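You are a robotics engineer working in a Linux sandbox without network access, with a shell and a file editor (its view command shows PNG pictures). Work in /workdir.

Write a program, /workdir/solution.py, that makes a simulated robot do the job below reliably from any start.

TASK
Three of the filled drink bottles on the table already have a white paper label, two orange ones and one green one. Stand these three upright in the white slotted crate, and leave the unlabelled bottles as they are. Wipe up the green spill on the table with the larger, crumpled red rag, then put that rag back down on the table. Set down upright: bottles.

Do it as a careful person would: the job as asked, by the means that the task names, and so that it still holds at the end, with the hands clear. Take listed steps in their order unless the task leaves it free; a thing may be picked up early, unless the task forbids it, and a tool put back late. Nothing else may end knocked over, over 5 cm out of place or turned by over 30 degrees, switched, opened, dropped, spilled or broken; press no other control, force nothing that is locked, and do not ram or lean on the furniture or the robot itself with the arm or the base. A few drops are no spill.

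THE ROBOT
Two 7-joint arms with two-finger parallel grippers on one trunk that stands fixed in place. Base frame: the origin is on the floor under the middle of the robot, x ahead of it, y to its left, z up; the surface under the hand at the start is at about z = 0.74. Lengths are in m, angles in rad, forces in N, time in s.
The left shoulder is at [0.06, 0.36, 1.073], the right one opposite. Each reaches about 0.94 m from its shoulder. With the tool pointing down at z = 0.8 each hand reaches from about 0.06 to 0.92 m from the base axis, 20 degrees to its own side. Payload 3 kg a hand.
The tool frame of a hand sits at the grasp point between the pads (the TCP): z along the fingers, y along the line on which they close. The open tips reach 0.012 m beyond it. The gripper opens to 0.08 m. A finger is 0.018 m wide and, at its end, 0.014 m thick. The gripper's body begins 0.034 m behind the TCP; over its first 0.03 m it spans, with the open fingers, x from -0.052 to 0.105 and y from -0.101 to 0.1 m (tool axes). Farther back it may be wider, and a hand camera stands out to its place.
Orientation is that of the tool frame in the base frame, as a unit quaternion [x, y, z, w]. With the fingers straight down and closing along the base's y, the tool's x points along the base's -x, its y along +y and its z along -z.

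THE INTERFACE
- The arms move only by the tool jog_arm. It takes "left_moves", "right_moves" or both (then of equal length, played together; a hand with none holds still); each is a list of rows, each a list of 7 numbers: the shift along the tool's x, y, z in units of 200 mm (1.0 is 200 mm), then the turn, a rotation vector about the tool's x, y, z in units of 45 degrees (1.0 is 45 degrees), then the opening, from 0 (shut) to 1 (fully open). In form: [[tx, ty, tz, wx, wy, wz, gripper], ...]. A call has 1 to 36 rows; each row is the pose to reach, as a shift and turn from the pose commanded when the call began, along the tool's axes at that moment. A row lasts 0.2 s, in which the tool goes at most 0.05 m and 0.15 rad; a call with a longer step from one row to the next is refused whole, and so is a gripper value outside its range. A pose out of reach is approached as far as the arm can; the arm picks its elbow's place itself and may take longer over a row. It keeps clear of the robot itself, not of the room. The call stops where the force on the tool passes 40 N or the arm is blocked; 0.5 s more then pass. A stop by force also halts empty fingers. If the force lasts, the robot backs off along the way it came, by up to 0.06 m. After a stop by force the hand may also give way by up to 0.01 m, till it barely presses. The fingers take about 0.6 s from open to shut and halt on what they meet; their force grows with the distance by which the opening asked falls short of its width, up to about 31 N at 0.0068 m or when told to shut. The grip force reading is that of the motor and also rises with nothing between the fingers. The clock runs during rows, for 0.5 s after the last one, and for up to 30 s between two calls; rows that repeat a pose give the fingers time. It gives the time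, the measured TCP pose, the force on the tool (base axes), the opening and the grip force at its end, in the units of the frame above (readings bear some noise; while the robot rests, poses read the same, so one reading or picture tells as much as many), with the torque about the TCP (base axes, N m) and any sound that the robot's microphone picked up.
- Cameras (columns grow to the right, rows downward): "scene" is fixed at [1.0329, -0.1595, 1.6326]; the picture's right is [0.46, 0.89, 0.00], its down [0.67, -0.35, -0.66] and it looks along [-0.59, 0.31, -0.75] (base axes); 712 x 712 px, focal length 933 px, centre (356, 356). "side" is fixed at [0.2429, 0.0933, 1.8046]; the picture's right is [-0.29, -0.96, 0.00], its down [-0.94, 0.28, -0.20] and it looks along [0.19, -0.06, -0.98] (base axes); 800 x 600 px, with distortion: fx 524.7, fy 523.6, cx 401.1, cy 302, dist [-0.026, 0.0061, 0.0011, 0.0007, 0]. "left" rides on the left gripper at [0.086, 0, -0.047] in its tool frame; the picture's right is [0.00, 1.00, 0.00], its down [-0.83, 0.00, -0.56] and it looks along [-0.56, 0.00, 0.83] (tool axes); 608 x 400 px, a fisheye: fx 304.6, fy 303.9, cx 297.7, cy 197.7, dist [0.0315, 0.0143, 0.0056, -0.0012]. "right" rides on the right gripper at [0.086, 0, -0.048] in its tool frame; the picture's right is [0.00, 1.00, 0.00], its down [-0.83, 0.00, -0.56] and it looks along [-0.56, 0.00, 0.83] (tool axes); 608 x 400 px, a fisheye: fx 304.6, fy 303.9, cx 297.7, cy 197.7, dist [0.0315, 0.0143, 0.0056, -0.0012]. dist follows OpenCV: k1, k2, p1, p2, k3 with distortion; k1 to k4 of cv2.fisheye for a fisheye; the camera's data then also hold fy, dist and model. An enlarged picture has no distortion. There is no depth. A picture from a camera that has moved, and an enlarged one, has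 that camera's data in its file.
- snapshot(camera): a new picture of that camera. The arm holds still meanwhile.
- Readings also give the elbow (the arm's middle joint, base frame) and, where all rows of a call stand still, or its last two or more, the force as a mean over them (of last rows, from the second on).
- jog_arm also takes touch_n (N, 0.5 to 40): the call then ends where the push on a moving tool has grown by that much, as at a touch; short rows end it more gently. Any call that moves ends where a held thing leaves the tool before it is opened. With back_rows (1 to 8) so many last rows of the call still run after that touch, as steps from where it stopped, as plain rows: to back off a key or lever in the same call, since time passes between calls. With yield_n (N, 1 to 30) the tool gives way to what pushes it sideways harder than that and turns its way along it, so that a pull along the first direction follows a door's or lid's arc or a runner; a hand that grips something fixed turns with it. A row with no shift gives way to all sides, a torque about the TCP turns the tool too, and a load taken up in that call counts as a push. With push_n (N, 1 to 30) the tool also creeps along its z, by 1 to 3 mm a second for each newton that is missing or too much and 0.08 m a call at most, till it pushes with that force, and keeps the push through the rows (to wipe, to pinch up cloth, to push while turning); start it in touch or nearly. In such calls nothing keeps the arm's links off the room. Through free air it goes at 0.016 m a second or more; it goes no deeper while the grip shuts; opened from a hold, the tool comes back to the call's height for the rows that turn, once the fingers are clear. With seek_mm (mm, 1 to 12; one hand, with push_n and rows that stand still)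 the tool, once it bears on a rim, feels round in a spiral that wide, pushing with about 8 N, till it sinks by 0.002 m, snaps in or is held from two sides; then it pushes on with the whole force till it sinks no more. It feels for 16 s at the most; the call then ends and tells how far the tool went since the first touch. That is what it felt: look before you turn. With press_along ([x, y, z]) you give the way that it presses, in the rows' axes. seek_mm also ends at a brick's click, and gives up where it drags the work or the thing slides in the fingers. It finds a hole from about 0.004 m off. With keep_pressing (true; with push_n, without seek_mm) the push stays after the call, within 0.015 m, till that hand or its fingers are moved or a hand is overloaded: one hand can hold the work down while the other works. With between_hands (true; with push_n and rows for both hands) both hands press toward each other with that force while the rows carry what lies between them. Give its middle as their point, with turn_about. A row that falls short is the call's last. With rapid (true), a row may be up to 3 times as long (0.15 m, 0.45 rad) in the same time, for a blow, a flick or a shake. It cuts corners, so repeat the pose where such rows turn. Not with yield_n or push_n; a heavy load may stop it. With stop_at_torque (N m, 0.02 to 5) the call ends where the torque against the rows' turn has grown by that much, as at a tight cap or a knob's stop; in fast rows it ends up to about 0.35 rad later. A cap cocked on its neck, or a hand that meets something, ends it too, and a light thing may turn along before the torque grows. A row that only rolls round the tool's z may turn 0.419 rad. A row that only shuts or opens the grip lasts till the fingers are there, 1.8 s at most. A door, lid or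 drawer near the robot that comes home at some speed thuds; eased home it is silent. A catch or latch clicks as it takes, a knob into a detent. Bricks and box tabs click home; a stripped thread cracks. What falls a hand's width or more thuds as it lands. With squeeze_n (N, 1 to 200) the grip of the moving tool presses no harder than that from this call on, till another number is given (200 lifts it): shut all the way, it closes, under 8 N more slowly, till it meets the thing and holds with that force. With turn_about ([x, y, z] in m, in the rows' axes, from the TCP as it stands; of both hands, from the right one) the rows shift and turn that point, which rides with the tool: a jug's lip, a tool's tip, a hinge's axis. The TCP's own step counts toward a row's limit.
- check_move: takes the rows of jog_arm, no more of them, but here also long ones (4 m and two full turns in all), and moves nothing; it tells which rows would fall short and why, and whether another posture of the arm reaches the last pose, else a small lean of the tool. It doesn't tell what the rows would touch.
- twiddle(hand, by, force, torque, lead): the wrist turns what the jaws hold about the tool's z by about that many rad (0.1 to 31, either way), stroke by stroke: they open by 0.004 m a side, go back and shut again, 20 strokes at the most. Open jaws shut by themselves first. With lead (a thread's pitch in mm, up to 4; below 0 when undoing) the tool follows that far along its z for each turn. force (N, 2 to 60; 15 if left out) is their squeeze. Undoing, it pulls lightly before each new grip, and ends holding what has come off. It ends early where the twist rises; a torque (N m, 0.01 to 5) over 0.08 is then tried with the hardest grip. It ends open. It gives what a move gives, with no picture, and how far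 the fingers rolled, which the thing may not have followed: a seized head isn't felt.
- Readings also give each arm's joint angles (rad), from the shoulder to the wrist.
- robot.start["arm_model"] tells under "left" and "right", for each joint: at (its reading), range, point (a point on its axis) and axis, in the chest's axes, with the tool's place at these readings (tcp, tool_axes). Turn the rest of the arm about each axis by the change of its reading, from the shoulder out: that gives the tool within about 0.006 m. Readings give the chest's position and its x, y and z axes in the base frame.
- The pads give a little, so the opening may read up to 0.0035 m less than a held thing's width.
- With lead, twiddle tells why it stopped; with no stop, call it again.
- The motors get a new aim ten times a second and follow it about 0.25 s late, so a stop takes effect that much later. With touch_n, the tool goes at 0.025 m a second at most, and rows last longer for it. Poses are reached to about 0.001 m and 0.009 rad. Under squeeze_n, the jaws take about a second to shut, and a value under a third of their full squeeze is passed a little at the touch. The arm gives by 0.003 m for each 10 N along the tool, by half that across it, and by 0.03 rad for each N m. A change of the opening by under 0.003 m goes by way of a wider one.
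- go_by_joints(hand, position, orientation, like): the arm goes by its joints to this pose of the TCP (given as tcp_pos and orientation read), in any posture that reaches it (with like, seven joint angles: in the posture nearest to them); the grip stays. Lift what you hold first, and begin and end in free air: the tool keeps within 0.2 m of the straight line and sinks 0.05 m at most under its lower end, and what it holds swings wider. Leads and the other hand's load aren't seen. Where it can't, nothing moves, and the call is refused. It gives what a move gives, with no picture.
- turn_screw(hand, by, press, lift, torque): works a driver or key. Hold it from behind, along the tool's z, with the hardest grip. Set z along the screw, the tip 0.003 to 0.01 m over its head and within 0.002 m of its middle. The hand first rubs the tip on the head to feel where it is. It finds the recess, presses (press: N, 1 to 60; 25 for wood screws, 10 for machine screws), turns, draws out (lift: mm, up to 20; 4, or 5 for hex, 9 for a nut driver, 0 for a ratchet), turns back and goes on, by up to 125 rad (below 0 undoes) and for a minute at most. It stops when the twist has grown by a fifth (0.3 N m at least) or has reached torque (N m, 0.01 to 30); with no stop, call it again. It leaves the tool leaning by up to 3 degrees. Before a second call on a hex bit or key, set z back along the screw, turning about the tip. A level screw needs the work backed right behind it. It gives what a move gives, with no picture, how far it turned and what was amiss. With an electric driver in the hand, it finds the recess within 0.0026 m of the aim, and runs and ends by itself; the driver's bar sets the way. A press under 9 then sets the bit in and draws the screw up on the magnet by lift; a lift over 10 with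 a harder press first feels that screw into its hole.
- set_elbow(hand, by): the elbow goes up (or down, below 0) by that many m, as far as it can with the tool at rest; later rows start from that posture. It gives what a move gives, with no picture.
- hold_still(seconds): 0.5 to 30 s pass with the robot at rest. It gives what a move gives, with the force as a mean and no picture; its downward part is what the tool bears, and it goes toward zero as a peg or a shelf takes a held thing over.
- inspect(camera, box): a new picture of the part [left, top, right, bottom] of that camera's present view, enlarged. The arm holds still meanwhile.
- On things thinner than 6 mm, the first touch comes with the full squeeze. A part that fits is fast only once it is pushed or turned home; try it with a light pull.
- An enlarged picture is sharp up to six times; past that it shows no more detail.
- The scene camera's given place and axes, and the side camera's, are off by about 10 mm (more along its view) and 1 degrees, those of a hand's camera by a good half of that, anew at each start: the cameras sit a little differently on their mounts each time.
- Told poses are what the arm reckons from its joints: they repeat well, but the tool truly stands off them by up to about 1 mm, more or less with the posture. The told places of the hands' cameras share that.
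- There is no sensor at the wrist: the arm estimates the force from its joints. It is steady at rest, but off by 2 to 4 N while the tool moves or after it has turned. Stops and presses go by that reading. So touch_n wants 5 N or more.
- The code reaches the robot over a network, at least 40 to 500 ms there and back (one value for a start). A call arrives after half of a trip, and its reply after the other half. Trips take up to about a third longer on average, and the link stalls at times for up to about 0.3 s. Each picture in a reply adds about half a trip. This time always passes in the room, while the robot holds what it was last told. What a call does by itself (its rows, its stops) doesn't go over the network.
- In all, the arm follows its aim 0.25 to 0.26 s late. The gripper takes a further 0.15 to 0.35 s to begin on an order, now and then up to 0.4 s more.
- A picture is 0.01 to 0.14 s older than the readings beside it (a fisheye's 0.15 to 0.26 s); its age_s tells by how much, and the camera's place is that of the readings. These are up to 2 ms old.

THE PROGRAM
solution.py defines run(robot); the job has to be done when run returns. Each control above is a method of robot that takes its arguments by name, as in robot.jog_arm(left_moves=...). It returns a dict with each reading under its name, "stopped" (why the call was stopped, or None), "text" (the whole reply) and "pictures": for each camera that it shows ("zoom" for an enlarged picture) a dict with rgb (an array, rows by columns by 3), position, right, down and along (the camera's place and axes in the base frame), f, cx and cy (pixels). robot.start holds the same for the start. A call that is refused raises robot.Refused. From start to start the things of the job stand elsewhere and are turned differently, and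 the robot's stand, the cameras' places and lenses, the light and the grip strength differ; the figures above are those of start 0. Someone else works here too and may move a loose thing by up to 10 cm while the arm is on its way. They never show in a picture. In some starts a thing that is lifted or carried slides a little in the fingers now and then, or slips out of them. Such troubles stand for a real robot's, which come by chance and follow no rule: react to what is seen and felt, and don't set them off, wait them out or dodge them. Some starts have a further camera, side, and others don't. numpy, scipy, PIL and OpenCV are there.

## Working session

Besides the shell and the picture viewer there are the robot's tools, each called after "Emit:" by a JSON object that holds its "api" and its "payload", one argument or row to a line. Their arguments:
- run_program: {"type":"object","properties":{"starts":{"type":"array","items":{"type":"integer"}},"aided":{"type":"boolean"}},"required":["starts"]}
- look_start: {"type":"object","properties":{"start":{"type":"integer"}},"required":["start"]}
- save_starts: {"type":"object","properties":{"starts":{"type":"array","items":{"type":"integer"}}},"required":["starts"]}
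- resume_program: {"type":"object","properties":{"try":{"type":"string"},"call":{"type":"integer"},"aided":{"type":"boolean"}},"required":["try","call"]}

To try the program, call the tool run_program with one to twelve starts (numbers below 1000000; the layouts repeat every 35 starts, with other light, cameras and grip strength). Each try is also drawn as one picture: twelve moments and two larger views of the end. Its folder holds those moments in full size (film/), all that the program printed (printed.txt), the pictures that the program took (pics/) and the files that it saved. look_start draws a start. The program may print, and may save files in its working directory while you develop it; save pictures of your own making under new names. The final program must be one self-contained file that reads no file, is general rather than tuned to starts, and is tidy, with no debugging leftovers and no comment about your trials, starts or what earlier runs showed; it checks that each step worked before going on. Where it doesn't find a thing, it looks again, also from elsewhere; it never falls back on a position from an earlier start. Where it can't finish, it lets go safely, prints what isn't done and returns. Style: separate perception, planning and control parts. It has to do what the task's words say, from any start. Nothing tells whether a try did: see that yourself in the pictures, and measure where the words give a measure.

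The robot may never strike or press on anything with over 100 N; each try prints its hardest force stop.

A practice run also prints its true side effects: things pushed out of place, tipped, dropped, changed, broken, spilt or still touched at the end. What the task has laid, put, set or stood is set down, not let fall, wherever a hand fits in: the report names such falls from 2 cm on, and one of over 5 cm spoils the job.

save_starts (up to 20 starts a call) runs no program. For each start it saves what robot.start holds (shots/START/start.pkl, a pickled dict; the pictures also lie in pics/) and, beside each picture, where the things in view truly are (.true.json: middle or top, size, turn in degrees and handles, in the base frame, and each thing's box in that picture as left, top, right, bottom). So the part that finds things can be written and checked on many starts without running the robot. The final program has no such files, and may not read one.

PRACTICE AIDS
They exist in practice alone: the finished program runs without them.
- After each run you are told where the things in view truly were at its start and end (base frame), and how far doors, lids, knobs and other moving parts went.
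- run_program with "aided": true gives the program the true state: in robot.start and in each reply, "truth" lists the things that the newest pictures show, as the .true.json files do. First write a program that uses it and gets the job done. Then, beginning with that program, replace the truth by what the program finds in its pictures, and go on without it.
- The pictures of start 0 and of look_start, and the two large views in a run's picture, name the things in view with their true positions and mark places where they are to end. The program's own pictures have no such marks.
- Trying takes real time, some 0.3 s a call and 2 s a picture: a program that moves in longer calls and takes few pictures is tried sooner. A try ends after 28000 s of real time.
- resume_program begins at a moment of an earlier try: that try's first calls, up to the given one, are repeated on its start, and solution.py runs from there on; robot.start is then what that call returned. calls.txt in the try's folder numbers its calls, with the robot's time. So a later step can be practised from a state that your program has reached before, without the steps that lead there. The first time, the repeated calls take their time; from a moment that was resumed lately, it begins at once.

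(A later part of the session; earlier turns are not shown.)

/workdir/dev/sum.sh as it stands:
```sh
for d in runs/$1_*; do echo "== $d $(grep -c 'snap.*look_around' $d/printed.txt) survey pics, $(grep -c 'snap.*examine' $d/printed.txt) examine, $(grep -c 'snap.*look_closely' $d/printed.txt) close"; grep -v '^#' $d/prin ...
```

View /workdir/out/m1.png

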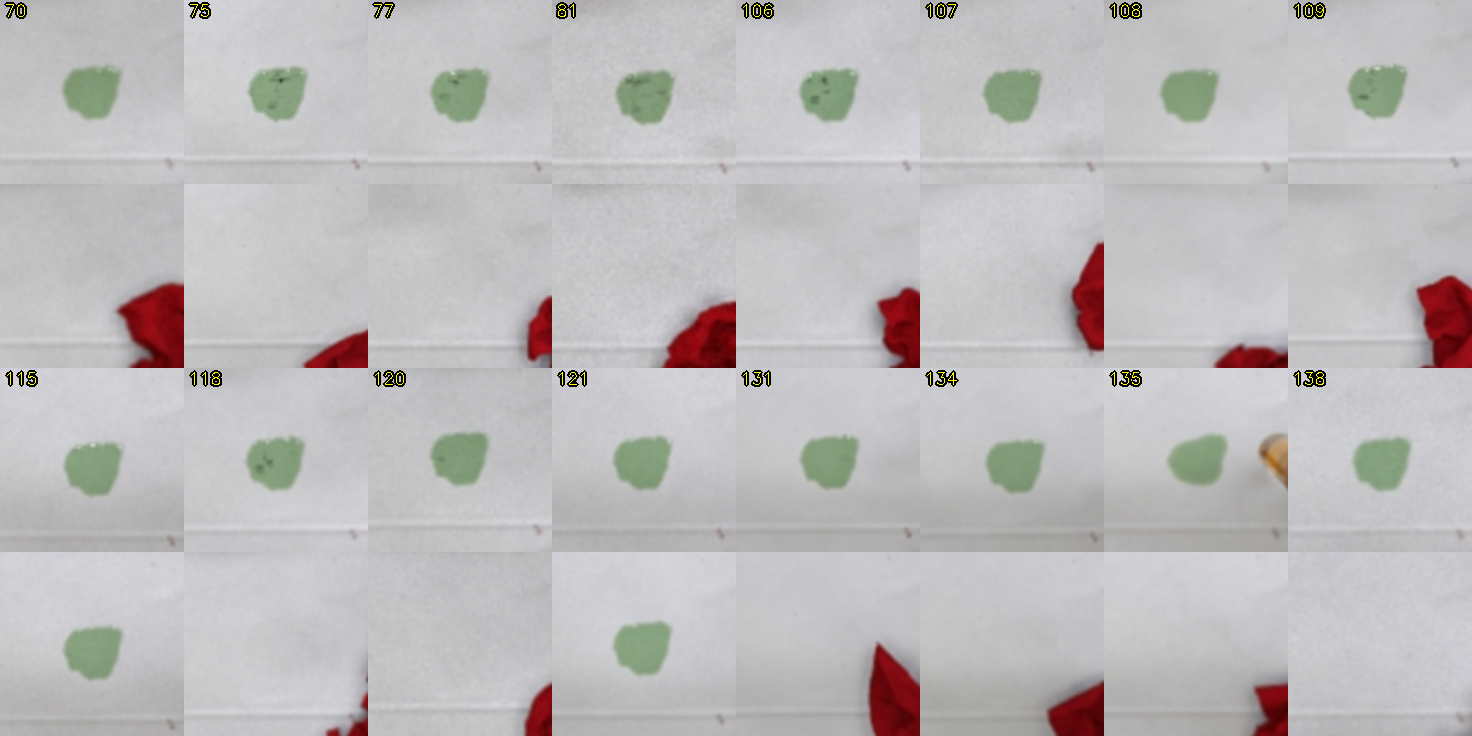

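Emit:
{"api": "run_program", "payload": {
  "starts": [146,148,149,150,152,156,157,159,160,161,162,163]
}}

```text
start 146: the program ran to its end; ended at 185 s after 102 calls; force stops 0; side effects: none; picture: runs/010_start146/film.png
truly, at the start (base frame, m): labelled bottle middle [0.314, 0.196, 0.817], turned 130.0 degrees; white crate top [0.816, 0.221, 0.745], turned -90.0 degrees; labelled bottle middle [0.459, 0.059, 0.817], turned 146.0 degrees; labelled bottle middle [0.764, -0.012, 0.817], turned -173.0 degrees; large rag middle [0.578, -0.01, 0.751], its own corners [[0.538, 0.087, 0.74], [0.595, -0.105, 0.74], [0.647, -0.085, 0.74], [0.592, 0.089, 0.74]], 43% lying open; white work table top [0.687, -0.084, 0.74], turned -90.0 degrees; bottle cap middle [0.459, 0.059, 0.888], turned 146.0 degrees; bottle cap middle [0.314, 0.196, 0.888], turned 130.0 degrees; glue cap middle [0.561, -0.271, 0.753], turned -57.0 degrees; paper label middle [0.626, -0.175, 0.75], its own corners [[0.605, -0.192, 0.756], [0.61, -0.153, 0.756], [0.648, -0.157, 0.746], [0.643, -0.197, 0.745]], 100% lying open; paper label middle [0.64, -0.152, 0.751], its own corners [[0.616, -0.141, 0.761], [0.652, -0.126, 0.752], [0.666, -0.163, 0.746], [0.628, -0.177, 0.749]], 100% lying open; paper label middle [0.642, -0.142, 0.751], its own corners [[0.657, -0.165, 0.745], [0.665, -0.126, 0.748], [0.628, -0.12, 0.762], [0.618, -0.157, 0.753]], 100% lying open; paper label middle [0.637, -0.206, 0.748], its own corners [[0.616, -0.188, 0.753], [0.62, -0.228, 0.753], [0.659, -0.224, 0.746], [0.654, -0.184, 0.743]], 100% lying open; bottle cap middle [0.764, -0.012, 0.888], turned -173.0 degrees; paper label middle [0.645, -0.219, 0.748], its own corners [[0.621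, -0.204, 0.751], [0.631, -0.243, 0.753], [0.669, -0.233, 0.746], [0.659, -0.194, 0.745]], 100% lying open; paper label middle [0.654, -0.193, 0.745], its own corners [[0.666, -0.219, 0.744], [0.629, -0.205, 0.75], [0.643, -0.168, 0.746], [0.68, -0.182, 0.743]], 100% lying open
truly, at the end (base frame, m): labelled bottle middle [0.671, 0.297, 0.822], turned 143.0 degrees; white crate top [0.816, 0.221, 0.745], turned -90.0 degrees; labelled bottle middle [0.673, 0.181, 0.822], turned 152.0 degrees; labelled bottle middle [0.765, 0.143, 0.822], turned -177.0 degrees; large rag middle [0.515, -0.011, 0.754], its own corners [[0.502, 0.02, 0.74], [0.417, -0.085, 0.741], [0.564, -0.061, 0.74], [0.553, -0.033, 0.742]], 37% lying open; white work table top [0.687, -0.084, 0.74], turned -90.0 degrees; bottle cap middle [0.673, 0.181, 0.893], turned 152.0 degrees; bottle cap middle [0.765, 0.143, 0.893], turned -177.0 degrees; bottle cap middle [0.671, 0.297, 0.893], turned 143.0 degrees; bottle cap middle [0.837, -0.266, 0.888], turned 98.0 degrees; bottle cap middle [0.86, -0.219, 0.888], turned 159.0 degrees; bottle cap middle [0.877, -0.169, 0.888], turned -17.0 degrees; bottle cap middle [0.873, -0.118, 0.888], turned -51.0 degrees; bottle cap middle [0.849, -0.316, 0.888], turned -54.0 degrees; bottle cap middle [0.879, -0.055, 0.888], turned 80.0 degrees; bottle cap middle [0.916, -0.235, 0.888], turned -129.0 degrees

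start 148: the program ran to its end; ended at 175 s after 105 calls; force stops 0; side effects: none; picture: runs/010_start148/film.png
truly, at the start (base frame, m): labelled bottle middle [0.36, -0.031, 0.817], turned -168.0 degrees; white crate top [0.766, 0.171, 0.745], turned -90.0 degrees; labelled bottle middle [0.382, 0.255, 0.817], turned 160.0 degrees; labelled bottle middle [0.698, -0.067, 0.817], turned 4.0 degrees; large rag middle [0.528, -0.06, 0.751], its own corners [[0.488, 0.037, 0.74], [0.545, -0.155, 0.74], [0.597, -0.135, 0.74], [0.542, 0.039, 0.74]], 43% lying open; white work table top [0.637, -0.134, 0.74], turned -90.0 degrees; bottle cap middle [0.382, 0.255, 0.888], turned 160.0 degrees; bottle cap middle [0.787, -0.316, 0.888], turned 98.0 degrees; bottle cap middle [0.698, -0.067, 0.888], turned 4.0 degrees; bottle cap middle [0.81, -0.269, 0.888], turned 159.0 degrees; paper label middle [0.595, -0.269, 0.748], its own corners [[0.571, -0.254, 0.751], [0.581, -0.293, 0.753], [0.619, -0.283, 0.746], [0.609, -0.244, 0.745]], 100% lying open; paper label middle [0.587, -0.256, 0.748], its own corners [[0.566, -0.238, 0.753], [0.57, -0.278, 0.753], [0.609, -0.274, 0.746], [0.604, -0.234, 0.743]], 100% lying open; paper label middle [0.603, -0.282, 0.749], its own corners [[0.615, -0.257, 0.746], [0.578, -0.269, 0.752], [0.592, -0.306, 0.757], [0.628, -0.295, 0.746]], 100% lying open; paper label middle [0.576, -0.225, 0.75], its own corners [[0.555, -0.242, 0.756], [0.56, -0.203, 0.756], [0.598, -0.207, 0.746], [0.593, -0.247, 0.745]], 100% lying open; slotted crate middle [0.766, 0.171, 0.812], turned -90.0 degrees; paper label middle [0.606, -0.287, 0.748], its own corners [[0.633, -0.294, 0.744], [0.612, -0.26, 0.743], [0.579, -0.281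, 0.751], [0.601, -0.315, 0.753]], 100% lying open
truly, at the end (base frame, m): labelled bottle middle [0.768, 0.243, 0.822], turned -170.0 degrees; white crate top [0.766, 0.171, 0.745], turned -90.0 degrees; labelled bottle middle [0.626, 0.208, 0.822], turned 164.0 degrees; labelled bottle middle [0.625, 0.093, 0.822], turned 3.0 degrees; large rag middle [0.475, -0.05, 0.754], its own corners [[0.447, 0.005, 0.743], [0.451, -0.145, 0.74], [0.504, -0.057, 0.742], [0.488, -0.024, 0.74]], 29% lying open; white work table top [0.637, -0.134, 0.74], turned -90.0 degrees; bottle cap middle [0.626, 0.208, 0.893], turned 164.0 degrees; bottle cap middle [0.768, 0.243, 0.893], turned -170.0 degrees; bottle cap middle [0.625, 0.093, 0.893], turned 3.0 degrees; bottle cap middle [0.823, -0.168, 0.888], turned -51.0 degrees; bottle cap middle [0.827, -0.219, 0.888], turned -17.0 degrees; bottle cap middle [0.81, -0.269, 0.888], turned 159.0 degrees; bottle cap middle [0.829, -0.105, 0.888], turned 80.0 degrees; bottle cap middle [0.787, -0.316, 0.888], turned 98.0 degrees; bottle cap middle [0.819, -0.051, 0.888], turned 25.0 degrees; bottle cap middle [0.877, -0.173, 0.888], turned 35.0 degrees

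start 149: the program ran to its end; ended at 241 s after 114 calls; force stops 0; side effects: none; picture: runs/010_start149/film.png
truly, at the start (base frame, m): labelled bottle middle [0.363, -0.091, 0.817], turned -52.0 degrees; white crate top [0.866, 0.171, 0.745], turned -90.0 degrees; labelled bottle middle [0.35, 0.23, 0.817], turned -81.0 degrees; labelled bottle middle [0.776, -0.063, 0.817], turned 107.0 degrees; large rag middle [0.628, -0.06, 0.751], its own corners [[0.588, 0.037, 0.74], [0.645, -0.155, 0.74], [0.697, -0.135, 0.74], [0.642, 0.039, 0.74]], 43% lying open; white work table top [0.737, -0.134, 0.74], turned -90.0 degrees; bottle cap middle [0.35, 0.23, 0.888], turned -81.0 degrees; bottle cap middle [0.363, -0.091, 0.888], turned -52.0 degrees; glue cap middle [0.611, -0.321, 0.753], turned -57.0 degrees; bottle cap middle [0.776, -0.063, 0.888], turned 107.0 degrees; paper label middle [0.676, -0.225, 0.75], its own corners [[0.655, -0.242, 0.756], [0.66, -0.203, 0.756], [0.698, -0.207, 0.746], [0.693, -0.247, 0.745]], 100% lying open; paper label middle [0.687, -0.256, 0.748], its own corners [[0.666, -0.238, 0.753], [0.67, -0.278, 0.753], [0.709, -0.274, 0.746], [0.704, -0.234, 0.743]], 100% lying open; paper label middle [0.695, -0.269, 0.748], its own corners [[0.671, -0.254, 0.751], [0.681, -0.293, 0.753], [0.719, -0.283, 0.746], [0.709, -0.244, 0.745]], 100% lying open; paper label middle [0.703, -0.282, 0.749], its own corners [[0.715, -0.257, 0.746], [0.678, -0.269, 0.752], [0.692, -0.306, 0.757], [0.728, -0.295, 0.746]], 100% lying open; paper label middle [0.69, -0.202, 0.751], its own corners [[0.666, -0.191, 0.761], [0.702, -0.176, 0.752], [0.716, -0.213, 0.746], [0.678, -0.227, 0.749]], 100% lying open; small rag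 middle [0.655, -0.393, 0.742], its own corners [[0.552, -0.397, 0.74], [0.574, -0.393, 0.743], [0.739, -0.437, 0.744], [0.72, -0.465, 0.74]], 69% lying open
truly, at the end (base frame, m): labelled bottle middle [0.718, 0.208, 0.822], turned -54.0 degrees; white crate top [0.866, 0.171, 0.745], turned -90.0 degrees; labelled bottle middle [0.81, 0.13, 0.822], turned 107.0 degrees; labelled bottle middle [0.716, 0.094, 0.822], turned 120.0 degrees; large rag middle [0.563, -0.072, 0.755], its own corners [[0.532, -0.048, 0.74], [0.528, -0.179, 0.74], [0.615, -0.107, 0.74], [0.627, -0.032, 0.744]], 34% lying open; white work table top [0.737, -0.134, 0.74], turned -90.0 degrees; bottle cap middle [0.718, 0.208, 0.893], turned -54.0 degrees; bottle cap middle [0.716, 0.094, 0.893], turned 120.0 degrees; bottle cap middle [0.81, 0.13, 0.893], turned 107.0 degrees; bottle cap middle [0.923, -0.168, 0.888], turned -51.0 degrees; bottle cap middle [0.91, -0.269, 0.888], turned 159.0 degrees; bottle cap middle [0.927, -0.219, 0.888], turned -17.0 degrees; bottle cap middle [0.887, -0.316, 0.888], turned 98.0 degrees; bottle cap middle [0.929, -0.105, 0.888], turned 80.0 degrees; bottle cap middle [0.919, -0.051, 0.888], turned 25.0 degrees; bottle cap middle [0.899, -0.366, 0.888], turned -54.0 degrees

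start 150: the program ran to its end; ended at 249 s after 131 calls; force stops 0; side effects: none; picture: runs/010_start150/film.png
truly, at the start (base frame, m): labelled bottle middle [0.576, 0.234, 0.817], turned 89.0 degrees; white crate top [0.866, 0.171, 0.745], turned -90.0 degrees; labelled bottle middle [0.499, 0.207, 0.817], turned 73.0 degrees; labelled bottle middle [0.789, -0.058, 0.817], turned -34.0 degrees; large rag middle [0.628, -0.06, 0.751], its own corners [[0.588, 0.037, 0.74], [0.645, -0.155, 0.74], [0.697, -0.135, 0.74], [0.642, 0.039, 0.74]], 43% lying open; white work table top [0.737, -0.134, 0.74], turned -90.0 degrees; bottle cap middle [0.499, 0.207, 0.888], turned 73.0 degrees; bottle cap middle [0.576, 0.234, 0.888], turned 89.0 degrees; glue cap middle [0.611, -0.321, 0.753], turned -57.0 degrees; paper label middle [0.676, -0.225, 0.75], its own corners [[0.655, -0.242, 0.756], [0.66, -0.203, 0.756], [0.698, -0.207, 0.746], [0.693, -0.247, 0.745]], 100% lying open; paper label middle [0.69, -0.202, 0.751], its own corners [[0.666, -0.191, 0.761], [0.702, -0.176, 0.752], [0.716, -0.213, 0.746], [0.678, -0.227, 0.749]], 100% lying open; paper label middle [0.687, -0.256, 0.748], its own corners [[0.666, -0.238, 0.753], [0.67, -0.278, 0.753], [0.709, -0.274, 0.746], [0.704, -0.234, 0.743]], 100% lying open; paper label middle [0.692, -0.192, 0.751], its own corners [[0.707, -0.215, 0.745], [0.715, -0.176, 0.748], [0.678, -0.17, 0.762], [0.668, -0.207, 0.753]], 100% lying open; paper label middle [0.695, -0.269, 0.748], its own corners [[0.671, -0.254, 0.751], [0.681, -0.293, 0.753], [0.719, -0.283, 0.746], [0.709, -0.244, 0.745]], 100% lying open; paper label middle [0.703, -0.282, 0.749], its own corners [[0.715, -0.257, 0.746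], [0.678, -0.269, 0.752], [0.692, -0.306, 0.757], [0.728, -0.295, 0.746]], 100% lying open; paper label middle [0.704, -0.243, 0.745], its own corners [[0.716, -0.269, 0.744], [0.679, -0.255, 0.75], [0.693, -0.218, 0.746], [0.73, -0.232, 0.743]], 100% lying open
truly, at the end (base frame, m): labelled bottle middle [0.727, 0.208, 0.822], turned 90.0 degrees; white crate top [0.866, 0.171, 0.745], turned -90.0 degrees; labelled bottle middle [0.822, 0.141, 0.822], turned -87.0 degrees; labelled bottle middle [0.727, 0.09, 0.822], turned -22.0 degrees; large rag middle [0.56, -0.075, 0.756], its own corners [[0.522, -0.071, 0.74], [0.548, -0.175, 0.74], [0.646, -0.118, 0.74], [0.573, -0.099, 0.744]], 28% lying open; white work table top [0.737, -0.134, 0.74], turned -90.0 degrees; bottle cap middle [0.727, 0.208, 0.893], turned 90.0 degrees; bottle cap middle [0.727, 0.09, 0.893], turned -22.0 degrees; bottle cap middle [0.822, 0.141, 0.893], turned -87.0 degrees; bottle cap middle [0.923, -0.168, 0.888], turned -51.0 degrees; bottle cap middle [0.91, -0.269, 0.888], turned 159.0 degrees; bottle cap middle [0.927, -0.219, 0.888], turned -17.0 degrees; bottle cap middle [0.887, -0.316, 0.888], turned 98.0 degrees; bottle cap middle [0.929, -0.105, 0.888], turned 80.0 degrees; bottle cap middle [0.919, -0.051, 0.888], turned 25.0 degrees; bottle cap middle [0.899, -0.366, 0.888], turned -54.0 degrees

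start 152: the program ran to its end; ended at 252 s after 112 calls; force stops 0; side effects: none; picture: runs/010_start152/film.png
truly, at the start (base frame, m): labelled bottle middle [0.482, -0.092, 0.817], turned -50.0 degrees; white crate top [0.866, 0.171, 0.745], turned -90.0 degrees; labelled bottle middle [0.544, 0.253, 0.817], turned -53.0 degrees; labelled bottle middle [0.77, -0.054, 0.817], turned -162.0 degrees; large rag middle [0.628, -0.06, 0.751], its own corners [[0.588, 0.037, 0.74], [0.645, -0.155, 0.74], [0.697, -0.135, 0.74], [0.642, 0.039, 0.74]], 43% lying open; white work table top [0.737, -0.134, 0.74], turned -90.0 degrees; bottle cap middle [0.544, 0.253, 0.888], turned -53.0 degrees; bottle cap middle [0.482, -0.092, 0.888], turned -50.0 degrees; paper label middle [0.676, -0.225, 0.75], its own corners [[0.655, -0.242, 0.756], [0.66, -0.203, 0.756], [0.698, -0.207, 0.746], [0.693, -0.247, 0.745]], 100% lying open; bottle cap middle [0.77, -0.054, 0.888], turned -162.0 degrees; glue cap middle [0.611, -0.321, 0.753], turned -57.0 degrees; paper label middle [0.687, -0.256, 0.748], its own corners [[0.666, -0.238, 0.753], [0.67, -0.278, 0.753], [0.709, -0.274, 0.746], [0.704, -0.234, 0.743]], 100% lying open; paper label middle [0.695, -0.269, 0.748], its own corners [[0.671, -0.254, 0.751], [0.681, -0.293, 0.753], [0.719, -0.283, 0.746], [0.709, -0.244, 0.745]], 100% lying open; paper label middle [0.69, -0.202, 0.751], its own corners [[0.666, -0.191, 0.761], [0.702, -0.176, 0.752], [0.716, -0.213, 0.746], [0.678, -0.227, 0.749]], 100% lying open; paper label middle [0.703, -0.282, 0.749], its own corners [[0.715, -0.257, 0.746], [0.678, -0.269, 0.752], [0.692, -0.306, 0.757], [0.728, -0.295, 0.746]], 100% lying open; paper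 label middle [0.692, -0.192, 0.751], its own corners [[0.707, -0.215, 0.745], [0.715, -0.176, 0.748], [0.678, -0.17, 0.762], [0.668, -0.207, 0.753]], 100% lying open
truly, at the end (base frame, m): labelled bottle middle [0.82, 0.248, 0.822], turned -57.0 degrees; white crate top [0.866, 0.171, 0.745], turned -90.0 degrees; labelled bottle middle [0.725, 0.211, 0.822], turned -53.0 degrees; labelled bottle middle [0.725, 0.098, 0.822], turned -152.0 degrees; large rag middle [0.556, -0.073, 0.753], its own corners [[0.515, -0.058, 0.741], [0.552, -0.161, 0.74], [0.651, -0.099, 0.74], [0.58, -0.018, 0.74]], 37% lying open; white work table top [0.737, -0.134, 0.74], turned -90.0 degrees; bottle cap middle [0.725, 0.211, 0.893], turned -53.0 degrees; bottle cap middle [0.725, 0.098, 0.893], turned -152.0 degrees; bottle cap middle [0.82, 0.248, 0.893], turned -57.0 degrees; bottle cap middle [0.923, -0.168, 0.888], turned -51.0 degrees; bottle cap middle [0.91, -0.269, 0.888], turned 159.0 degrees; bottle cap middle [0.927, -0.219, 0.888], turned -17.0 degrees; bottle cap middle [0.887, -0.316, 0.888], turned 98.0 degrees; bottle cap middle [0.929, -0.105, 0.888], turned 80.0 degrees; bottle cap middle [0.919, -0.051, 0.888], turned 25.0 degrees; bottle cap middle [0.899, -0.366, 0.888], turned -54.0 degrees

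start 156: the program ran to its end; ended at 200 s after 107 calls; force stops 0; side effects: none; picture: runs/010_start156/film.png
truly, at the start (base frame, m): labelled bottle middle [0.522, 0.198, 0.817], turned -169.0 degrees; white crate top [0.866, 0.121, 0.745], turned -90.0 degrees; labelled bottle middle [0.452, 0.23, 0.817], turned -98.0 degrees; labelled bottle middle [0.822, -0.107, 0.817], turned -46.0 degrees; large rag middle [0.628, -0.11, 0.751], its own corners [[0.588, -0.013, 0.74], [0.645, -0.205, 0.74], [0.697, -0.185, 0.74], [0.642, -0.011, 0.74]], 43% lying open; white work table top [0.737, -0.184, 0.74], turned -90.0 degrees; bottle cap middle [0.522, 0.198, 0.888], turned -169.0 degrees; bottle cap middle [0.452, 0.23, 0.888], turned -98.0 degrees; glue cap middle [0.611, -0.371, 0.753], turned -57.0 degrees; paper label middle [0.676, -0.275, 0.75], its own corners [[0.655, -0.292, 0.756], [0.66, -0.253, 0.756], [0.698, -0.257, 0.746], [0.693, -0.297, 0.745]], 100% lying open; paper label middle [0.69, -0.252, 0.751], its own corners [[0.666, -0.241, 0.761], [0.702, -0.226, 0.752], [0.715, -0.263, 0.746], [0.678, -0.277, 0.749]], 100% lying open; paper label middle [0.692, -0.242, 0.751], its own corners [[0.707, -0.265, 0.745], [0.715, -0.226, 0.748], [0.678, -0.22, 0.762], [0.668, -0.257, 0.753]], 100% lying open; paper label middle [0.687, -0.306, 0.748], its own corners [[0.666, -0.288, 0.753], [0.67, -0.328, 0.753], [0.709, -0.324, 0.746], [0.704, -0.284, 0.743]], 100% lying open; paper label middle [0.695, -0.319, 0.748], its own corners [[0.671, -0.304, 0.751], [0.681, -0.343, 0.753], [0.719, -0.333, 0.746], [0.709, -0.294, 0.745]], 100% lying open; paper label middle [0.704, -0.293, 0.745], its own corners [[0.716, -0.319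, 0.744], [0.679, -0.305, 0.75], [0.693, -0.268, 0.746], [0.73, -0.282, 0.743]], 100% lying open; paper label middle [0.703, -0.332, 0.749], its own corners [[0.715, -0.307, 0.746], [0.678, -0.319, 0.752], [0.692, -0.356, 0.757], [0.728, -0.345, 0.746]], 100% lying open
truly, at the end (base frame, m): labelled bottle middle [0.731, 0.163, 0.822], turned -166.0 degrees; white crate top [0.866, 0.121, 0.745], turned -90.0 degrees; labelled bottle middle [0.826, 0.202, 0.822], turned -106.0 degrees; labelled bottle middle [0.733, 0.051, 0.822], turned -48.0 degrees; large rag middle [0.553, -0.114, 0.754], its own corners [[0.53, -0.102, 0.74], [0.546, -0.175, 0.74], [0.592, -0.142, 0.74], [0.577, -0.033, 0.741]], 29% lying open; white work table top [0.737, -0.184, 0.74], turned -90.0 degrees; bottle cap middle [0.731, 0.163, 0.893], turned -166.0 degrees; bottle cap middle [0.826, 0.202, 0.893], turned -106.0 degrees; bottle cap middle [0.733, 0.051, 0.893], turned -48.0 degrees; bottle cap middle [0.923, -0.218, 0.888], turned -51.0 degrees; bottle cap middle [0.929, -0.155, 0.888], turned 80.0 degrees; bottle cap middle [0.919, -0.101, 0.888], turned 25.0 degrees; bottle cap middle [0.927, -0.269, 0.888], turned -17.0 degrees; bottle cap middle [0.91, -0.319, 0.888], turned 159.0 degrees; bottle cap middle [0.887, -0.366, 0.888], turned 98.0 degrees; bottle cap middle [0.977, -0.223, 0.888], turned 35.0 degrees

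start 157: the program ran to its end; ended at 213 s after 116 calls; force stops 0; side effects: none; picture: runs/010_start157/film.png
truly, at the start (base frame, m): labelled bottle middle [0.466, 0.176, 0.817], turned 29.0 degrees; white crate top [0.866, 0.122, 0.745], turned -90.0 degrees; labelled bottle middle [0.495, -0.101, 0.817], turned -37.0 degrees; labelled bottle middle [0.783, -0.101, 0.817], turned 146.0 degrees; large rag middle [0.628, -0.11, 0.751], its own corners [[0.588, -0.013, 0.74], [0.645, -0.205, 0.74], [0.697, -0.185, 0.74], [0.642, -0.011, 0.74]], 43% lying open; white work table top [0.738, -0.183, 0.74], turned -90.0 degrees; bottle cap middle [0.466, 0.176, 0.888], turned 29.0 degrees; bottle cap middle [0.495, -0.101, 0.888], turned -37.0 degrees; paper label middle [0.676, -0.275, 0.75], its own corners [[0.655, -0.292, 0.756], [0.66, -0.252, 0.756], [0.698, -0.257, 0.746], [0.693, -0.297, 0.745]], 100% lying open; glue cap middle [0.611, -0.371, 0.753], turned -56.0 degrees; paper label middle [0.69, -0.251, 0.751], its own corners [[0.666, -0.241, 0.761], [0.702, -0.226, 0.752], [0.716, -0.262, 0.746], [0.678, -0.277, 0.749]], 100% lying open; paper label middle [0.687, -0.306, 0.748], its own corners [[0.666, -0.288, 0.753], [0.67, -0.328, 0.753], [0.709, -0.323, 0.746], [0.704, -0.284, 0.743]], 100% lying open; paper label middle [0.692, -0.241, 0.751], its own corners [[0.707, -0.265, 0.745], [0.715, -0.226, 0.748], [0.678, -0.219, 0.762], [0.668, -0.257, 0.753]], 100% lying open; paper label middle [0.695, -0.318, 0.748], its own corners [[0.671, -0.304, 0.751], [0.681, -0.342, 0.753], [0.719, -0.333, 0.746], [0.709, -0.294, 0.745]], 100% lying open; paper label middle [0.703, -0.332, 0.749], its own corners [[0.715, -0.307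, 0.746], [0.678, -0.319, 0.752], [0.692, -0.356, 0.757], [0.728, -0.344, 0.746]], 100% lying open; paper label middle [0.704, -0.293, 0.745], its own corners [[0.716, -0.319, 0.744], [0.679, -0.305, 0.75], [0.693, -0.267, 0.746], [0.73, -0.282, 0.743]], 100% lying open
truly, at the end (base frame, m): labelled bottle middle [0.818, 0.2, 0.822], turned 12.0 degrees; white crate top [0.866, 0.122, 0.745], turned -90.0 degrees; labelled bottle middle [0.723, 0.16, 0.822], turned -37.0 degrees; labelled bottle middle [0.724, 0.047, 0.822], turned 143.0 degrees; large rag middle [0.557, -0.113, 0.751], its own corners [[0.518, -0.078, 0.74], [0.538, -0.164, 0.74], [0.577, -0.137, 0.74], [0.59, -0.06, 0.74]], 37% lying open; white work table top [0.738, -0.183, 0.74], turned -90.0 degrees; bottle cap middle [0.723, 0.16, 0.893], turned -37.0 degrees; bottle cap middle [0.818, 0.2, 0.893], turned 12.0 degrees; bottle cap middle [0.724, 0.047, 0.893], turned 143.0 degrees; bottle cap middle [0.923, -0.218, 0.888], turned -51.0 degrees; bottle cap middle [0.929, -0.155, 0.888], turned 80.0 degrees; bottle cap middle [0.919, -0.1, 0.888], turned 25.0 degrees; bottle cap middle [0.927, -0.269, 0.888], turned -17.0 degrees; bottle cap middle [0.91, -0.319, 0.888], turned 159.0 degrees; bottle cap middle [0.887, -0.366, 0.888], turned 98.0 degrees; bottle cap middle [0.977, -0.222, 0.888], turned 35.0 degrees

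start 159: the program ran to its end; ended at 187 s after 99 calls; force stops 0; side effects: none; picture: runs/010_start159/film.png
truly, at the start (base frame, m): labelled bottle middle [0.349, 0.044, 0.817], turned -123.0 degrees; white crate top [0.816, 0.271, 0.745], turned -90.0 degrees; labelled bottle middle [0.45, 0.147, 0.817], turned -28.0 degrees; labelled bottle middle [0.781, 0.027, 0.817], turned -170.0 degrees; large rag middle [0.578, 0.04, 0.751], its own corners [[0.538, 0.137, 0.74], [0.595, -0.055, 0.74], [0.647, -0.035, 0.74], [0.592, 0.139, 0.74]], 43% lying open; white work table top [0.687, -0.034, 0.74], turned -90.0 degrees; bottle cap middle [0.45, 0.147, 0.888], turned -28.0 degrees; bottle cap middle [0.837, -0.216, 0.888], turned 98.0 degrees; bottle cap middle [0.849, -0.266, 0.888], turned -54.0 degrees; bottle cap middle [0.86, -0.169, 0.888], turned 159.0 degrees; paper label middle [0.653, -0.182, 0.749], its own corners [[0.665, -0.157, 0.746], [0.628, -0.169, 0.752], [0.642, -0.206, 0.757], [0.678, -0.195, 0.746]], 100% lying open; paper label middle [0.706, -0.22, 0.75], its own corners [[0.68, -0.208, 0.747], [0.693, -0.244, 0.757], [0.731, -0.232, 0.755], [0.718, -0.195, 0.744]], 100% lying open; paper label middle [0.696, -0.207, 0.749], its own corners [[0.724, -0.204, 0.749], [0.693, -0.18, 0.743], [0.668, -0.21, 0.749], [0.699, -0.235, 0.755]], 100% lying open; paper label middle [0.656, -0.187, 0.748], its own corners [[0.683, -0.194, 0.744], [0.662, -0.16, 0.743], [0.629, -0.181, 0.751], [0.651, -0.215, 0.753]], 100% lying open; glue tip middle [0.704, -0.155, 0.756], slid to 0.0 (shut -0.005, open 0.01); paper label middle [0.645, -0.169, 0.748], its own corners [[0.621, -0.154, 0.751], [0.631, -0.193, 0.753],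 [0.669, -0.183, 0.746], [0.659, -0.144, 0.745]], 100% lying open
truly, at the end (base frame, m): labelled bottle middle [0.672, 0.347, 0.822], turned -121.0 degrees; white crate top [0.816, 0.271, 0.745], turned -90.0 degrees; labelled bottle middle [0.673, 0.232, 0.822], turned -26.0 degrees; labelled bottle middle [0.766, 0.192, 0.822], turned -173.0 degrees; large rag middle [0.506, 0.026, 0.754], its own corners [[0.464, 0.029, 0.74], [0.463, -0.073, 0.74], [0.554, -0.047, 0.747], [0.547, 0.034, 0.742]], 29% lying open; white work table top [0.687, -0.034, 0.74], turned -90.0 degrees; bottle cap middle [0.673, 0.232, 0.893], turned -26.0 degrees; bottle cap middle [0.766, 0.192, 0.893], turned -173.0 degrees; bottle cap middle [0.837, -0.216, 0.888], turned 98.0 degrees; bottle cap middle [0.672, 0.347, 0.893], turned -121.0 degrees; bottle cap middle [0.86, -0.169, 0.888], turned 159.0 degrees; bottle cap middle [0.849, -0.266, 0.888], turned -54.0 degrees; bottle cap middle [0.877, -0.119, 0.888], turned -17.0 degrees; bottle cap middle [0.873, -0.068, 0.888], turned -51.0 degrees; bottle cap middle [0.899, -0.244, 0.888], turned -151.0 degrees; bottle cap middle [0.869, 0.049, 0.888], turned 25.0 degrees
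truly, parts that move: glue tip slides from -5 (shut) to 10 (open) mm: 0 at the start, 0 to 0 on the way, 0 at the end

start 160: the program ran to its end; ended at 236 s after 120 calls; force stops 0; side effects: none; picture: runs/010_start160/film.png
truly, at the start (base frame, m): labelled bottle middle [0.329, -0.057, 0.817], turned -53.0 degrees; white crate top [0.816, 0.221, 0.745], turned -90.0 degrees; labelled bottle middle [0.433, 0.041, 0.817], turned 0.0 degrees; labelled bottle middle [0.77, -0.002, 0.817], turned 46.0 degrees; large rag middle [0.578, -0.01, 0.751], its own corners [[0.538, 0.087, 0.74], [0.595, -0.105, 0.74], [0.647, -0.085, 0.74], [0.592, 0.089, 0.74]], 43% lying open; white work table top [0.687, -0.084, 0.74], turned -90.0 degrees; bottle cap middle [0.433, 0.041, 0.888], turned 0.0 degrees; bottle cap middle [0.837, -0.266, 0.888], turned 98.0 degrees; glue cap middle [0.561, -0.271, 0.753], turned -57.0 degrees; small rag middle [0.605, -0.343, 0.742], its own corners [[0.502, -0.347, 0.74], [0.524, -0.343, 0.743], [0.689, -0.387, 0.744], [0.67, -0.415, 0.74]], 69% lying open; bottle cap middle [0.849, -0.316, 0.888], turned -54.0 degrees; paper label middle [0.653, -0.232, 0.749], its own corners [[0.665, -0.207, 0.746], [0.628, -0.219, 0.752], [0.642, -0.256, 0.757], [0.678, -0.245, 0.746]], 100% lying open; paper label middle [0.656, -0.237, 0.748], its own corners [[0.683, -0.244, 0.744], [0.662, -0.21, 0.743], [0.629, -0.231, 0.751], [0.651, -0.265, 0.753]], 100% lying open; paper label middle [0.645, -0.219, 0.748], its own corners [[0.621, -0.204, 0.751], [0.631, -0.243, 0.753], [0.669, -0.233, 0.746], [0.659, -0.194, 0.745]], 100% lying open; paper label middle [0.706, -0.27, 0.75], its own corners [[0.68, -0.258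, 0.747], [0.693, -0.294, 0.757], [0.731, -0.282, 0.755], [0.718, -0.245, 0.744]], 100% lying open; paper label middle [0.696, -0.257, 0.749], its own corners [[0.724, -0.254, 0.749], [0.693, -0.23, 0.743], [0.668, -0.26, 0.749], [0.699, -0.285, 0.755]], 100% lying open
truly, at the end (base frame, m): labelled bottle middle [0.676, 0.297, 0.822], turned -47.0 degrees; white crate top [0.816, 0.221, 0.745], turned -90.0 degrees; labelled bottle middle [0.677, 0.182, 0.822], turned -5.0 degrees; labelled bottle middle [0.772, 0.142, 0.822], turned 41.0 degrees; large rag middle [0.491, -0.001, 0.755], its own corners [[0.501, 0.006, 0.74], [0.503, -0.073, 0.74], [0.573, -0.016, 0.74], [0.524, 0.073, 0.74]], 29% lying open; white work table top [0.687, -0.084, 0.74], turned -90.0 degrees; bottle cap middle [0.677, 0.182, 0.893], turned -5.0 degrees; bottle cap middle [0.772, 0.142, 0.893], turned 41.0 degrees; bottle cap middle [0.676, 0.297, 0.893], turned -47.0 degrees; bottle cap middle [0.837, -0.266, 0.888], turned 98.0 degrees; bottle cap middle [0.86, -0.219, 0.888], turned 159.0 degrees; bottle cap middle [0.877, -0.169, 0.888], turned -17.0 degrees; bottle cap middle [0.873, -0.118, 0.888], turned -51.0 degrees; bottle cap middle [0.849, -0.316, 0.888], turned -54.0 degrees; bottle cap middle [0.879, -0.055, 0.888], turned 80.0 degrees; bottle cap middle [0.916, -0.235, 0.888], turned -129.0 degrees

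start 161: the program ran to its end; ended at 210 s after 106 calls; force stops 0; side effects: none; picture: runs/010_start161/film.png
truly, at the start (base frame, m): labelled bottle middle [0.295, 0.099, 0.817], turned -149.0 degrees; white crate top [0.816, 0.171, 0.745], turned -90.0 degrees; labelled bottle middle [0.515, 0.177, 0.817], turned -80.0 degrees; labelled bottle middle [0.776, -0.06, 0.817], turned -148.0 degrees; large rag middle [0.578, -0.06, 0.751], its own corners [[0.538, 0.037, 0.74], [0.595, -0.155, 0.74], [0.647, -0.135, 0.74], [0.592, 0.039, 0.74]], 43% lying open; white work table top [0.687, -0.134, 0.74], turned -90.0 degrees; bottle cap middle [0.515, 0.177, 0.888], turned -80.0 degrees; paper label middle [0.626, -0.225, 0.75], its own corners [[0.605, -0.242, 0.756], [0.61, -0.203, 0.756], [0.648, -0.207, 0.746], [0.643, -0.247, 0.745]], 100% lying open; paper label middle [0.64, -0.202, 0.751], its own corners [[0.616, -0.191, 0.761], [0.652, -0.176, 0.752], [0.666, -0.213, 0.746], [0.628, -0.227, 0.749]], 100% lying open; glue cap middle [0.561, -0.321, 0.753], turned -57.0 degrees; paper label middle [0.642, -0.192, 0.751], its own corners [[0.657, -0.215, 0.745], [0.665, -0.176, 0.748], [0.628, -0.17, 0.762], [0.618, -0.207, 0.753]], 100% lying open; paper label middle [0.637, -0.256, 0.748], its own corners [[0.616, -0.238, 0.753], [0.62, -0.278, 0.753], [0.659, -0.274, 0.746], [0.654, -0.234, 0.743]], 100% lying open; paper label middle [0.645, -0.269, 0.748], its own corners [[0.621, -0.254, 0.751], [0.631, -0.293, 0.753], [0.669, -0.283, 0.746], [0.659, -0.244, 0.745]], 100% lying open; paper label middle [0.654, -0.243, 0.745], its own corners [[0.666, -0.269, 0.744], [0.629, -0.255, 0.75], [0.643, -0.218, 0.746], [0.68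, -0.232, 0.743]], 100% lying open; paper label middle [0.653, -0.282, 0.749], its own corners [[0.665, -0.257, 0.746], [0.628, -0.269, 0.752], [0.642, -0.306, 0.757], [0.678, -0.295, 0.746]], 100% lying open; paper label middle [0.665, -0.213, 0.745], its own corners [[0.675, -0.239, 0.744], [0.691, -0.202, 0.744], [0.654, -0.187, 0.749], [0.639, -0.224, 0.748]], 100% lying open
truly, at the end (base frame, m): labelled bottle middle [0.764, 0.175, 0.822], turned -146.0 degrees; white crate top [0.816, 0.171, 0.745], turned -90.0 degrees; labelled bottle middle [0.67, 0.213, 0.822], turned -87.0 degrees; labelled bottle middle [0.667, 0.098, 0.822], turned -149.0 degrees; large rag middle [0.504, -0.069, 0.756], its own corners [[0.462, -0.06, 0.74], [0.487, -0.173, 0.74], [0.561, -0.095, 0.74], [0.54, -0.034, 0.74]], 28% lying open; white work table top [0.687, -0.134, 0.74], turned -90.0 degrees; bottle cap middle [0.67, 0.213, 0.893], turned -87.0 degrees; bottle cap middle [0.764, 0.175, 0.893], turned -146.0 degrees; bottle cap middle [0.667, 0.098, 0.893], turned -149.0 degrees; bottle cap middle [0.873, -0.168, 0.888], turned -51.0 degrees; bottle cap middle [0.877, -0.219, 0.888], turned -17.0 degrees; bottle cap middle [0.86, -0.269, 0.888], turned 159.0 degrees; bottle cap middle [0.837, -0.316, 0.888], turned 98.0 degrees; bottle cap middle [0.879, -0.105, 0.888], turned 80.0 degrees; bottle cap middle [0.869, -0.051, 0.888], turned 25.0 degrees; bottle cap middle [0.927, -0.173, 0.888], turned 35.0 degrees

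start 162: the program ran to its end; ended at 190 s after 99 calls; force stops 0; side effects: none; picture: runs/010_start162/film.png
truly, at the start (base frame, m): labelled bottle middle [0.262, -0.007, 0.817], turned -4.0 degrees; white crate top [0.766, 0.221, 0.745], turned -90.0 degrees; labelled bottle middle [0.403, 0.004, 0.817], turned -55.0 degrees; labelled bottle middle [0.728, -0.009, 0.817], turned -35.0 degrees; large rag middle [0.528, -0.01, 0.751], its own corners [[0.488, 0.087, 0.74], [0.545, -0.105, 0.74], [0.597, -0.085, 0.74], [0.542, 0.089, 0.74]], 43% lying open; white work table top [0.637, -0.084, 0.74], turned -90.0 degrees; bottle cap middle [0.403, 0.004, 0.888], turned -55.0 degrees; slotted crate middle [0.766, 0.221, 0.812], turned -90.0 degrees; glue cap middle [0.511, -0.271, 0.753], turned -57.0 degrees; paper label middle [0.576, -0.175, 0.75], its own corners [[0.555, -0.192, 0.756], [0.56, -0.153, 0.756], [0.598, -0.157, 0.746], [0.593, -0.197, 0.745]], 100% lying open; paper label middle [0.59, -0.152, 0.751], its own corners [[0.566, -0.141, 0.761], [0.602, -0.126, 0.752], [0.616, -0.163, 0.746], [0.578, -0.177, 0.749]], 100% lying open; paper label middle [0.592, -0.142, 0.751], its own corners [[0.607, -0.165, 0.745], [0.615, -0.126, 0.748], [0.578, -0.12, 0.762], [0.568, -0.157, 0.753]], 100% lying open; paper label middle [0.587, -0.206, 0.748], its own corners [[0.566, -0.188, 0.753], [0.57, -0.228, 0.753], [0.609, -0.224, 0.746], [0.604, -0.184, 0.743]], 100% lying open; paper label middle [0.595, -0.219, 0.748], its own corners [[0.571, -0.204, 0.751], [0.581, -0.243, 0.753], [0.619, -0.233, 0.746], [0.609, -0.194, 0.745]], 100% lying open; bottle cap middle [0.728, -0.009, 0.888], turned -35.0 degrees; paper label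 middle [0.603, -0.232, 0.749], its own corners [[0.615, -0.207, 0.746], [0.578, -0.219, 0.752], [0.592, -0.256, 0.757], [0.628, -0.245, 0.746]], 100% lying open
truly, at the end (base frame, m): labelled bottle middle [0.621, 0.3, 0.822], turned -8.0 degrees; white crate top [0.766, 0.221, 0.745], turned -90.0 degrees; labelled bottle middle [0.622, 0.185, 0.822], turned -55.0 degrees; labelled bottle middle [0.715, 0.147, 0.822], turned -39.0 degrees; large rag middle [0.458, -0.011, 0.756], its own corners [[0.463, 0.028, 0.741], [0.438, -0.085, 0.741], [0.447, -0.051, 0.74], [0.532, 0.021, 0.74]], 26% lying open; white work table top [0.637, -0.084, 0.74], turned -90.0 degrees; bottle cap middle [0.715, 0.147, 0.893], turned -39.0 degrees; bottle cap middle [0.622, 0.185, 0.893], turned -55.0 degrees; bottle cap middle [0.81, -0.219, 0.888], turned 159.0 degrees; bottle cap middle [0.787, -0.266, 0.888], turned 98.0 degrees; bottle cap middle [0.827, -0.169, 0.888], turned -17.0 degrees; bottle cap middle [0.621, 0.3, 0.893], turned -8.0 degrees; bottle cap middle [0.823, -0.118, 0.888], turned -51.0 degrees; bottle cap middle [0.799, -0.316, 0.888], turned -54.0 degrees; bottle cap middle [0.866, -0.235, 0.888], turned -129.0 degrees; bottle cap middle [0.878, -0.174, 0.888], turned -129.0 degrees

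start 163: the program ran to its end; ended at 198 s after 115 calls; force stops 0; side effects: none; picture: runs/010_start163/film.png
truly, at the start (base frame, m): labelled bottle middle [0.406, 0.287, 0.817], turned -41.0 degrees; white crate top [0.816, 0.221, 0.745], turned -90.0 degrees; labelled bottle middle [0.492, 0.127, 0.817], turned 96.0 degrees; labelled bottle middle [0.702, -0.022, 0.817], turned -104.0 degrees; large rag middle [0.578, -0.01, 0.751], its own corners [[0.538, 0.087, 0.74], [0.595, -0.105, 0.74], [0.647, -0.085, 0.74], [0.592, 0.089, 0.74]], 43% lying open; white work table top [0.687, -0.084, 0.74], turned -90.0 degrees; bottle cap middle [0.406, 0.287, 0.888], turned -41.0 degrees; bottle cap middle [0.702, -0.022, 0.888], turned -104.0 degrees; bottle cap middle [0.492, 0.127, 0.888], turned 96.0 degrees; bottle cap middle [0.873, -0.118, 0.888], turned -51.0 degrees; bottle cap middle [0.837, -0.266, 0.888], turned 98.0 degrees; paper label middle [0.642, -0.142, 0.751], its own corners [[0.657, -0.165, 0.745], [0.665, -0.126, 0.748], [0.628, -0.12, 0.762], [0.618, -0.157, 0.753]], 100% lying open; bottle cap middle [0.86, -0.219, 0.888], turned 159.0 degrees; paper label middle [0.64, -0.152, 0.751], its own corners [[0.616, -0.141, 0.761], [0.652, -0.126, 0.752], [0.666, -0.163, 0.746], [0.628, -0.177, 0.749]], 100% lying open; paper label middle [0.626, -0.175, 0.75], its own corners [[0.605, -0.192, 0.756], [0.61, -0.153, 0.756], [0.648, -0.157, 0.746], [0.643, -0.197, 0.745]], 100% lying open; bottle cap middle [0.877, -0.169, 0.888], turned -17.0 degrees
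truly, at the end (base frame, m): labelled bottle middle [0.767, 0.188, 0.822], turned -43.0 degrees; white crate top [0.816, 0.221, 0.745], turned -90.0 degrees; labelled bottle middle [0.676, 0.263, 0.822], turned 100.0 degrees; labelled bottle middle [0.676, 0.149, 0.822], turned -107.0 degrees; large rag middle [0.516, 0.002, 0.755], its own corners [[0.484, 0.015, 0.74], [0.514, -0.069, 0.74], [0.578, -0.014, 0.744], [0.565, 0.006, 0.742]], 30% lying open; white work table top [0.687, -0.084, 0.74], turned -90.0 degrees; bottle cap middle [0.676, 0.149, 0.893], turned -107.0 degrees; bottle cap middle [0.767, 0.188, 0.893], turned -43.0 degrees; bottle cap middle [0.676, 0.263, 0.893], turned 100.0 degrees; bottle cap middle [0.837, -0.266, 0.888], turned 98.0 degrees; bottle cap middle [0.86, -0.219, 0.888], turned 159.0 degrees; bottle cap middle [0.877, -0.169, 0.888], turned -17.0 degrees; bottle cap middle [0.873, -0.118, 0.888], turned -51.0 degrees; bottle cap middle [0.849, -0.316, 0.888], turned -54.0 degrees; bottle cap middle [0.879, -0.055, 0.888], turned 80.0 degrees; bottle cap middle [0.916, -0.235, 0.888], turned -129.0 degrees
truly, parts that move: twist knob turns from -360 (shut) to 720 (open) degrees: 0 at the start, 0 to 0 on the way, 0 at the end
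```

```bash
cd /workdir; sh dev/sum.sh 010
```

```text
== runs/010_start146 18 survey pics, 1 examine, 1 close
      1 The job is done.
== runs/010_start148 18 survey pics, 1 examine, 1 close
      1 The job is done.
== runs/010_start149 18 survey pics, 2 examine, 1 close
      1 The job is done.
== runs/010_start150 22 survey pics, 0 examine, 2 close
      1 The job is done.
== runs/010_start152 18 survey pics, 2 examine, 1 close
      1 The job is done.
== runs/010_start156 18 survey pics, 1 examine, 1 close
      1 The job is done.
== runs/010_start157 18 survey pics, 3 examine, 1 close
      1 The job is done.
== runs/010_start159 18 survey pics, 0 examine, 1 close
      1 The job is done.
== runs/010_start160 18 survey pics, 1 examine, 2 close
      1 The job is done.
== runs/010_start161 18 survey pics, 1 examine, 1 close
      1 The job is done.
== runs/010_start162 18 survey pics, 0 examine, 1 close
      1 The job is done.
== runs/010_start163 18 survey pics, 1 examine, 2 close
      1 The job is done.
```

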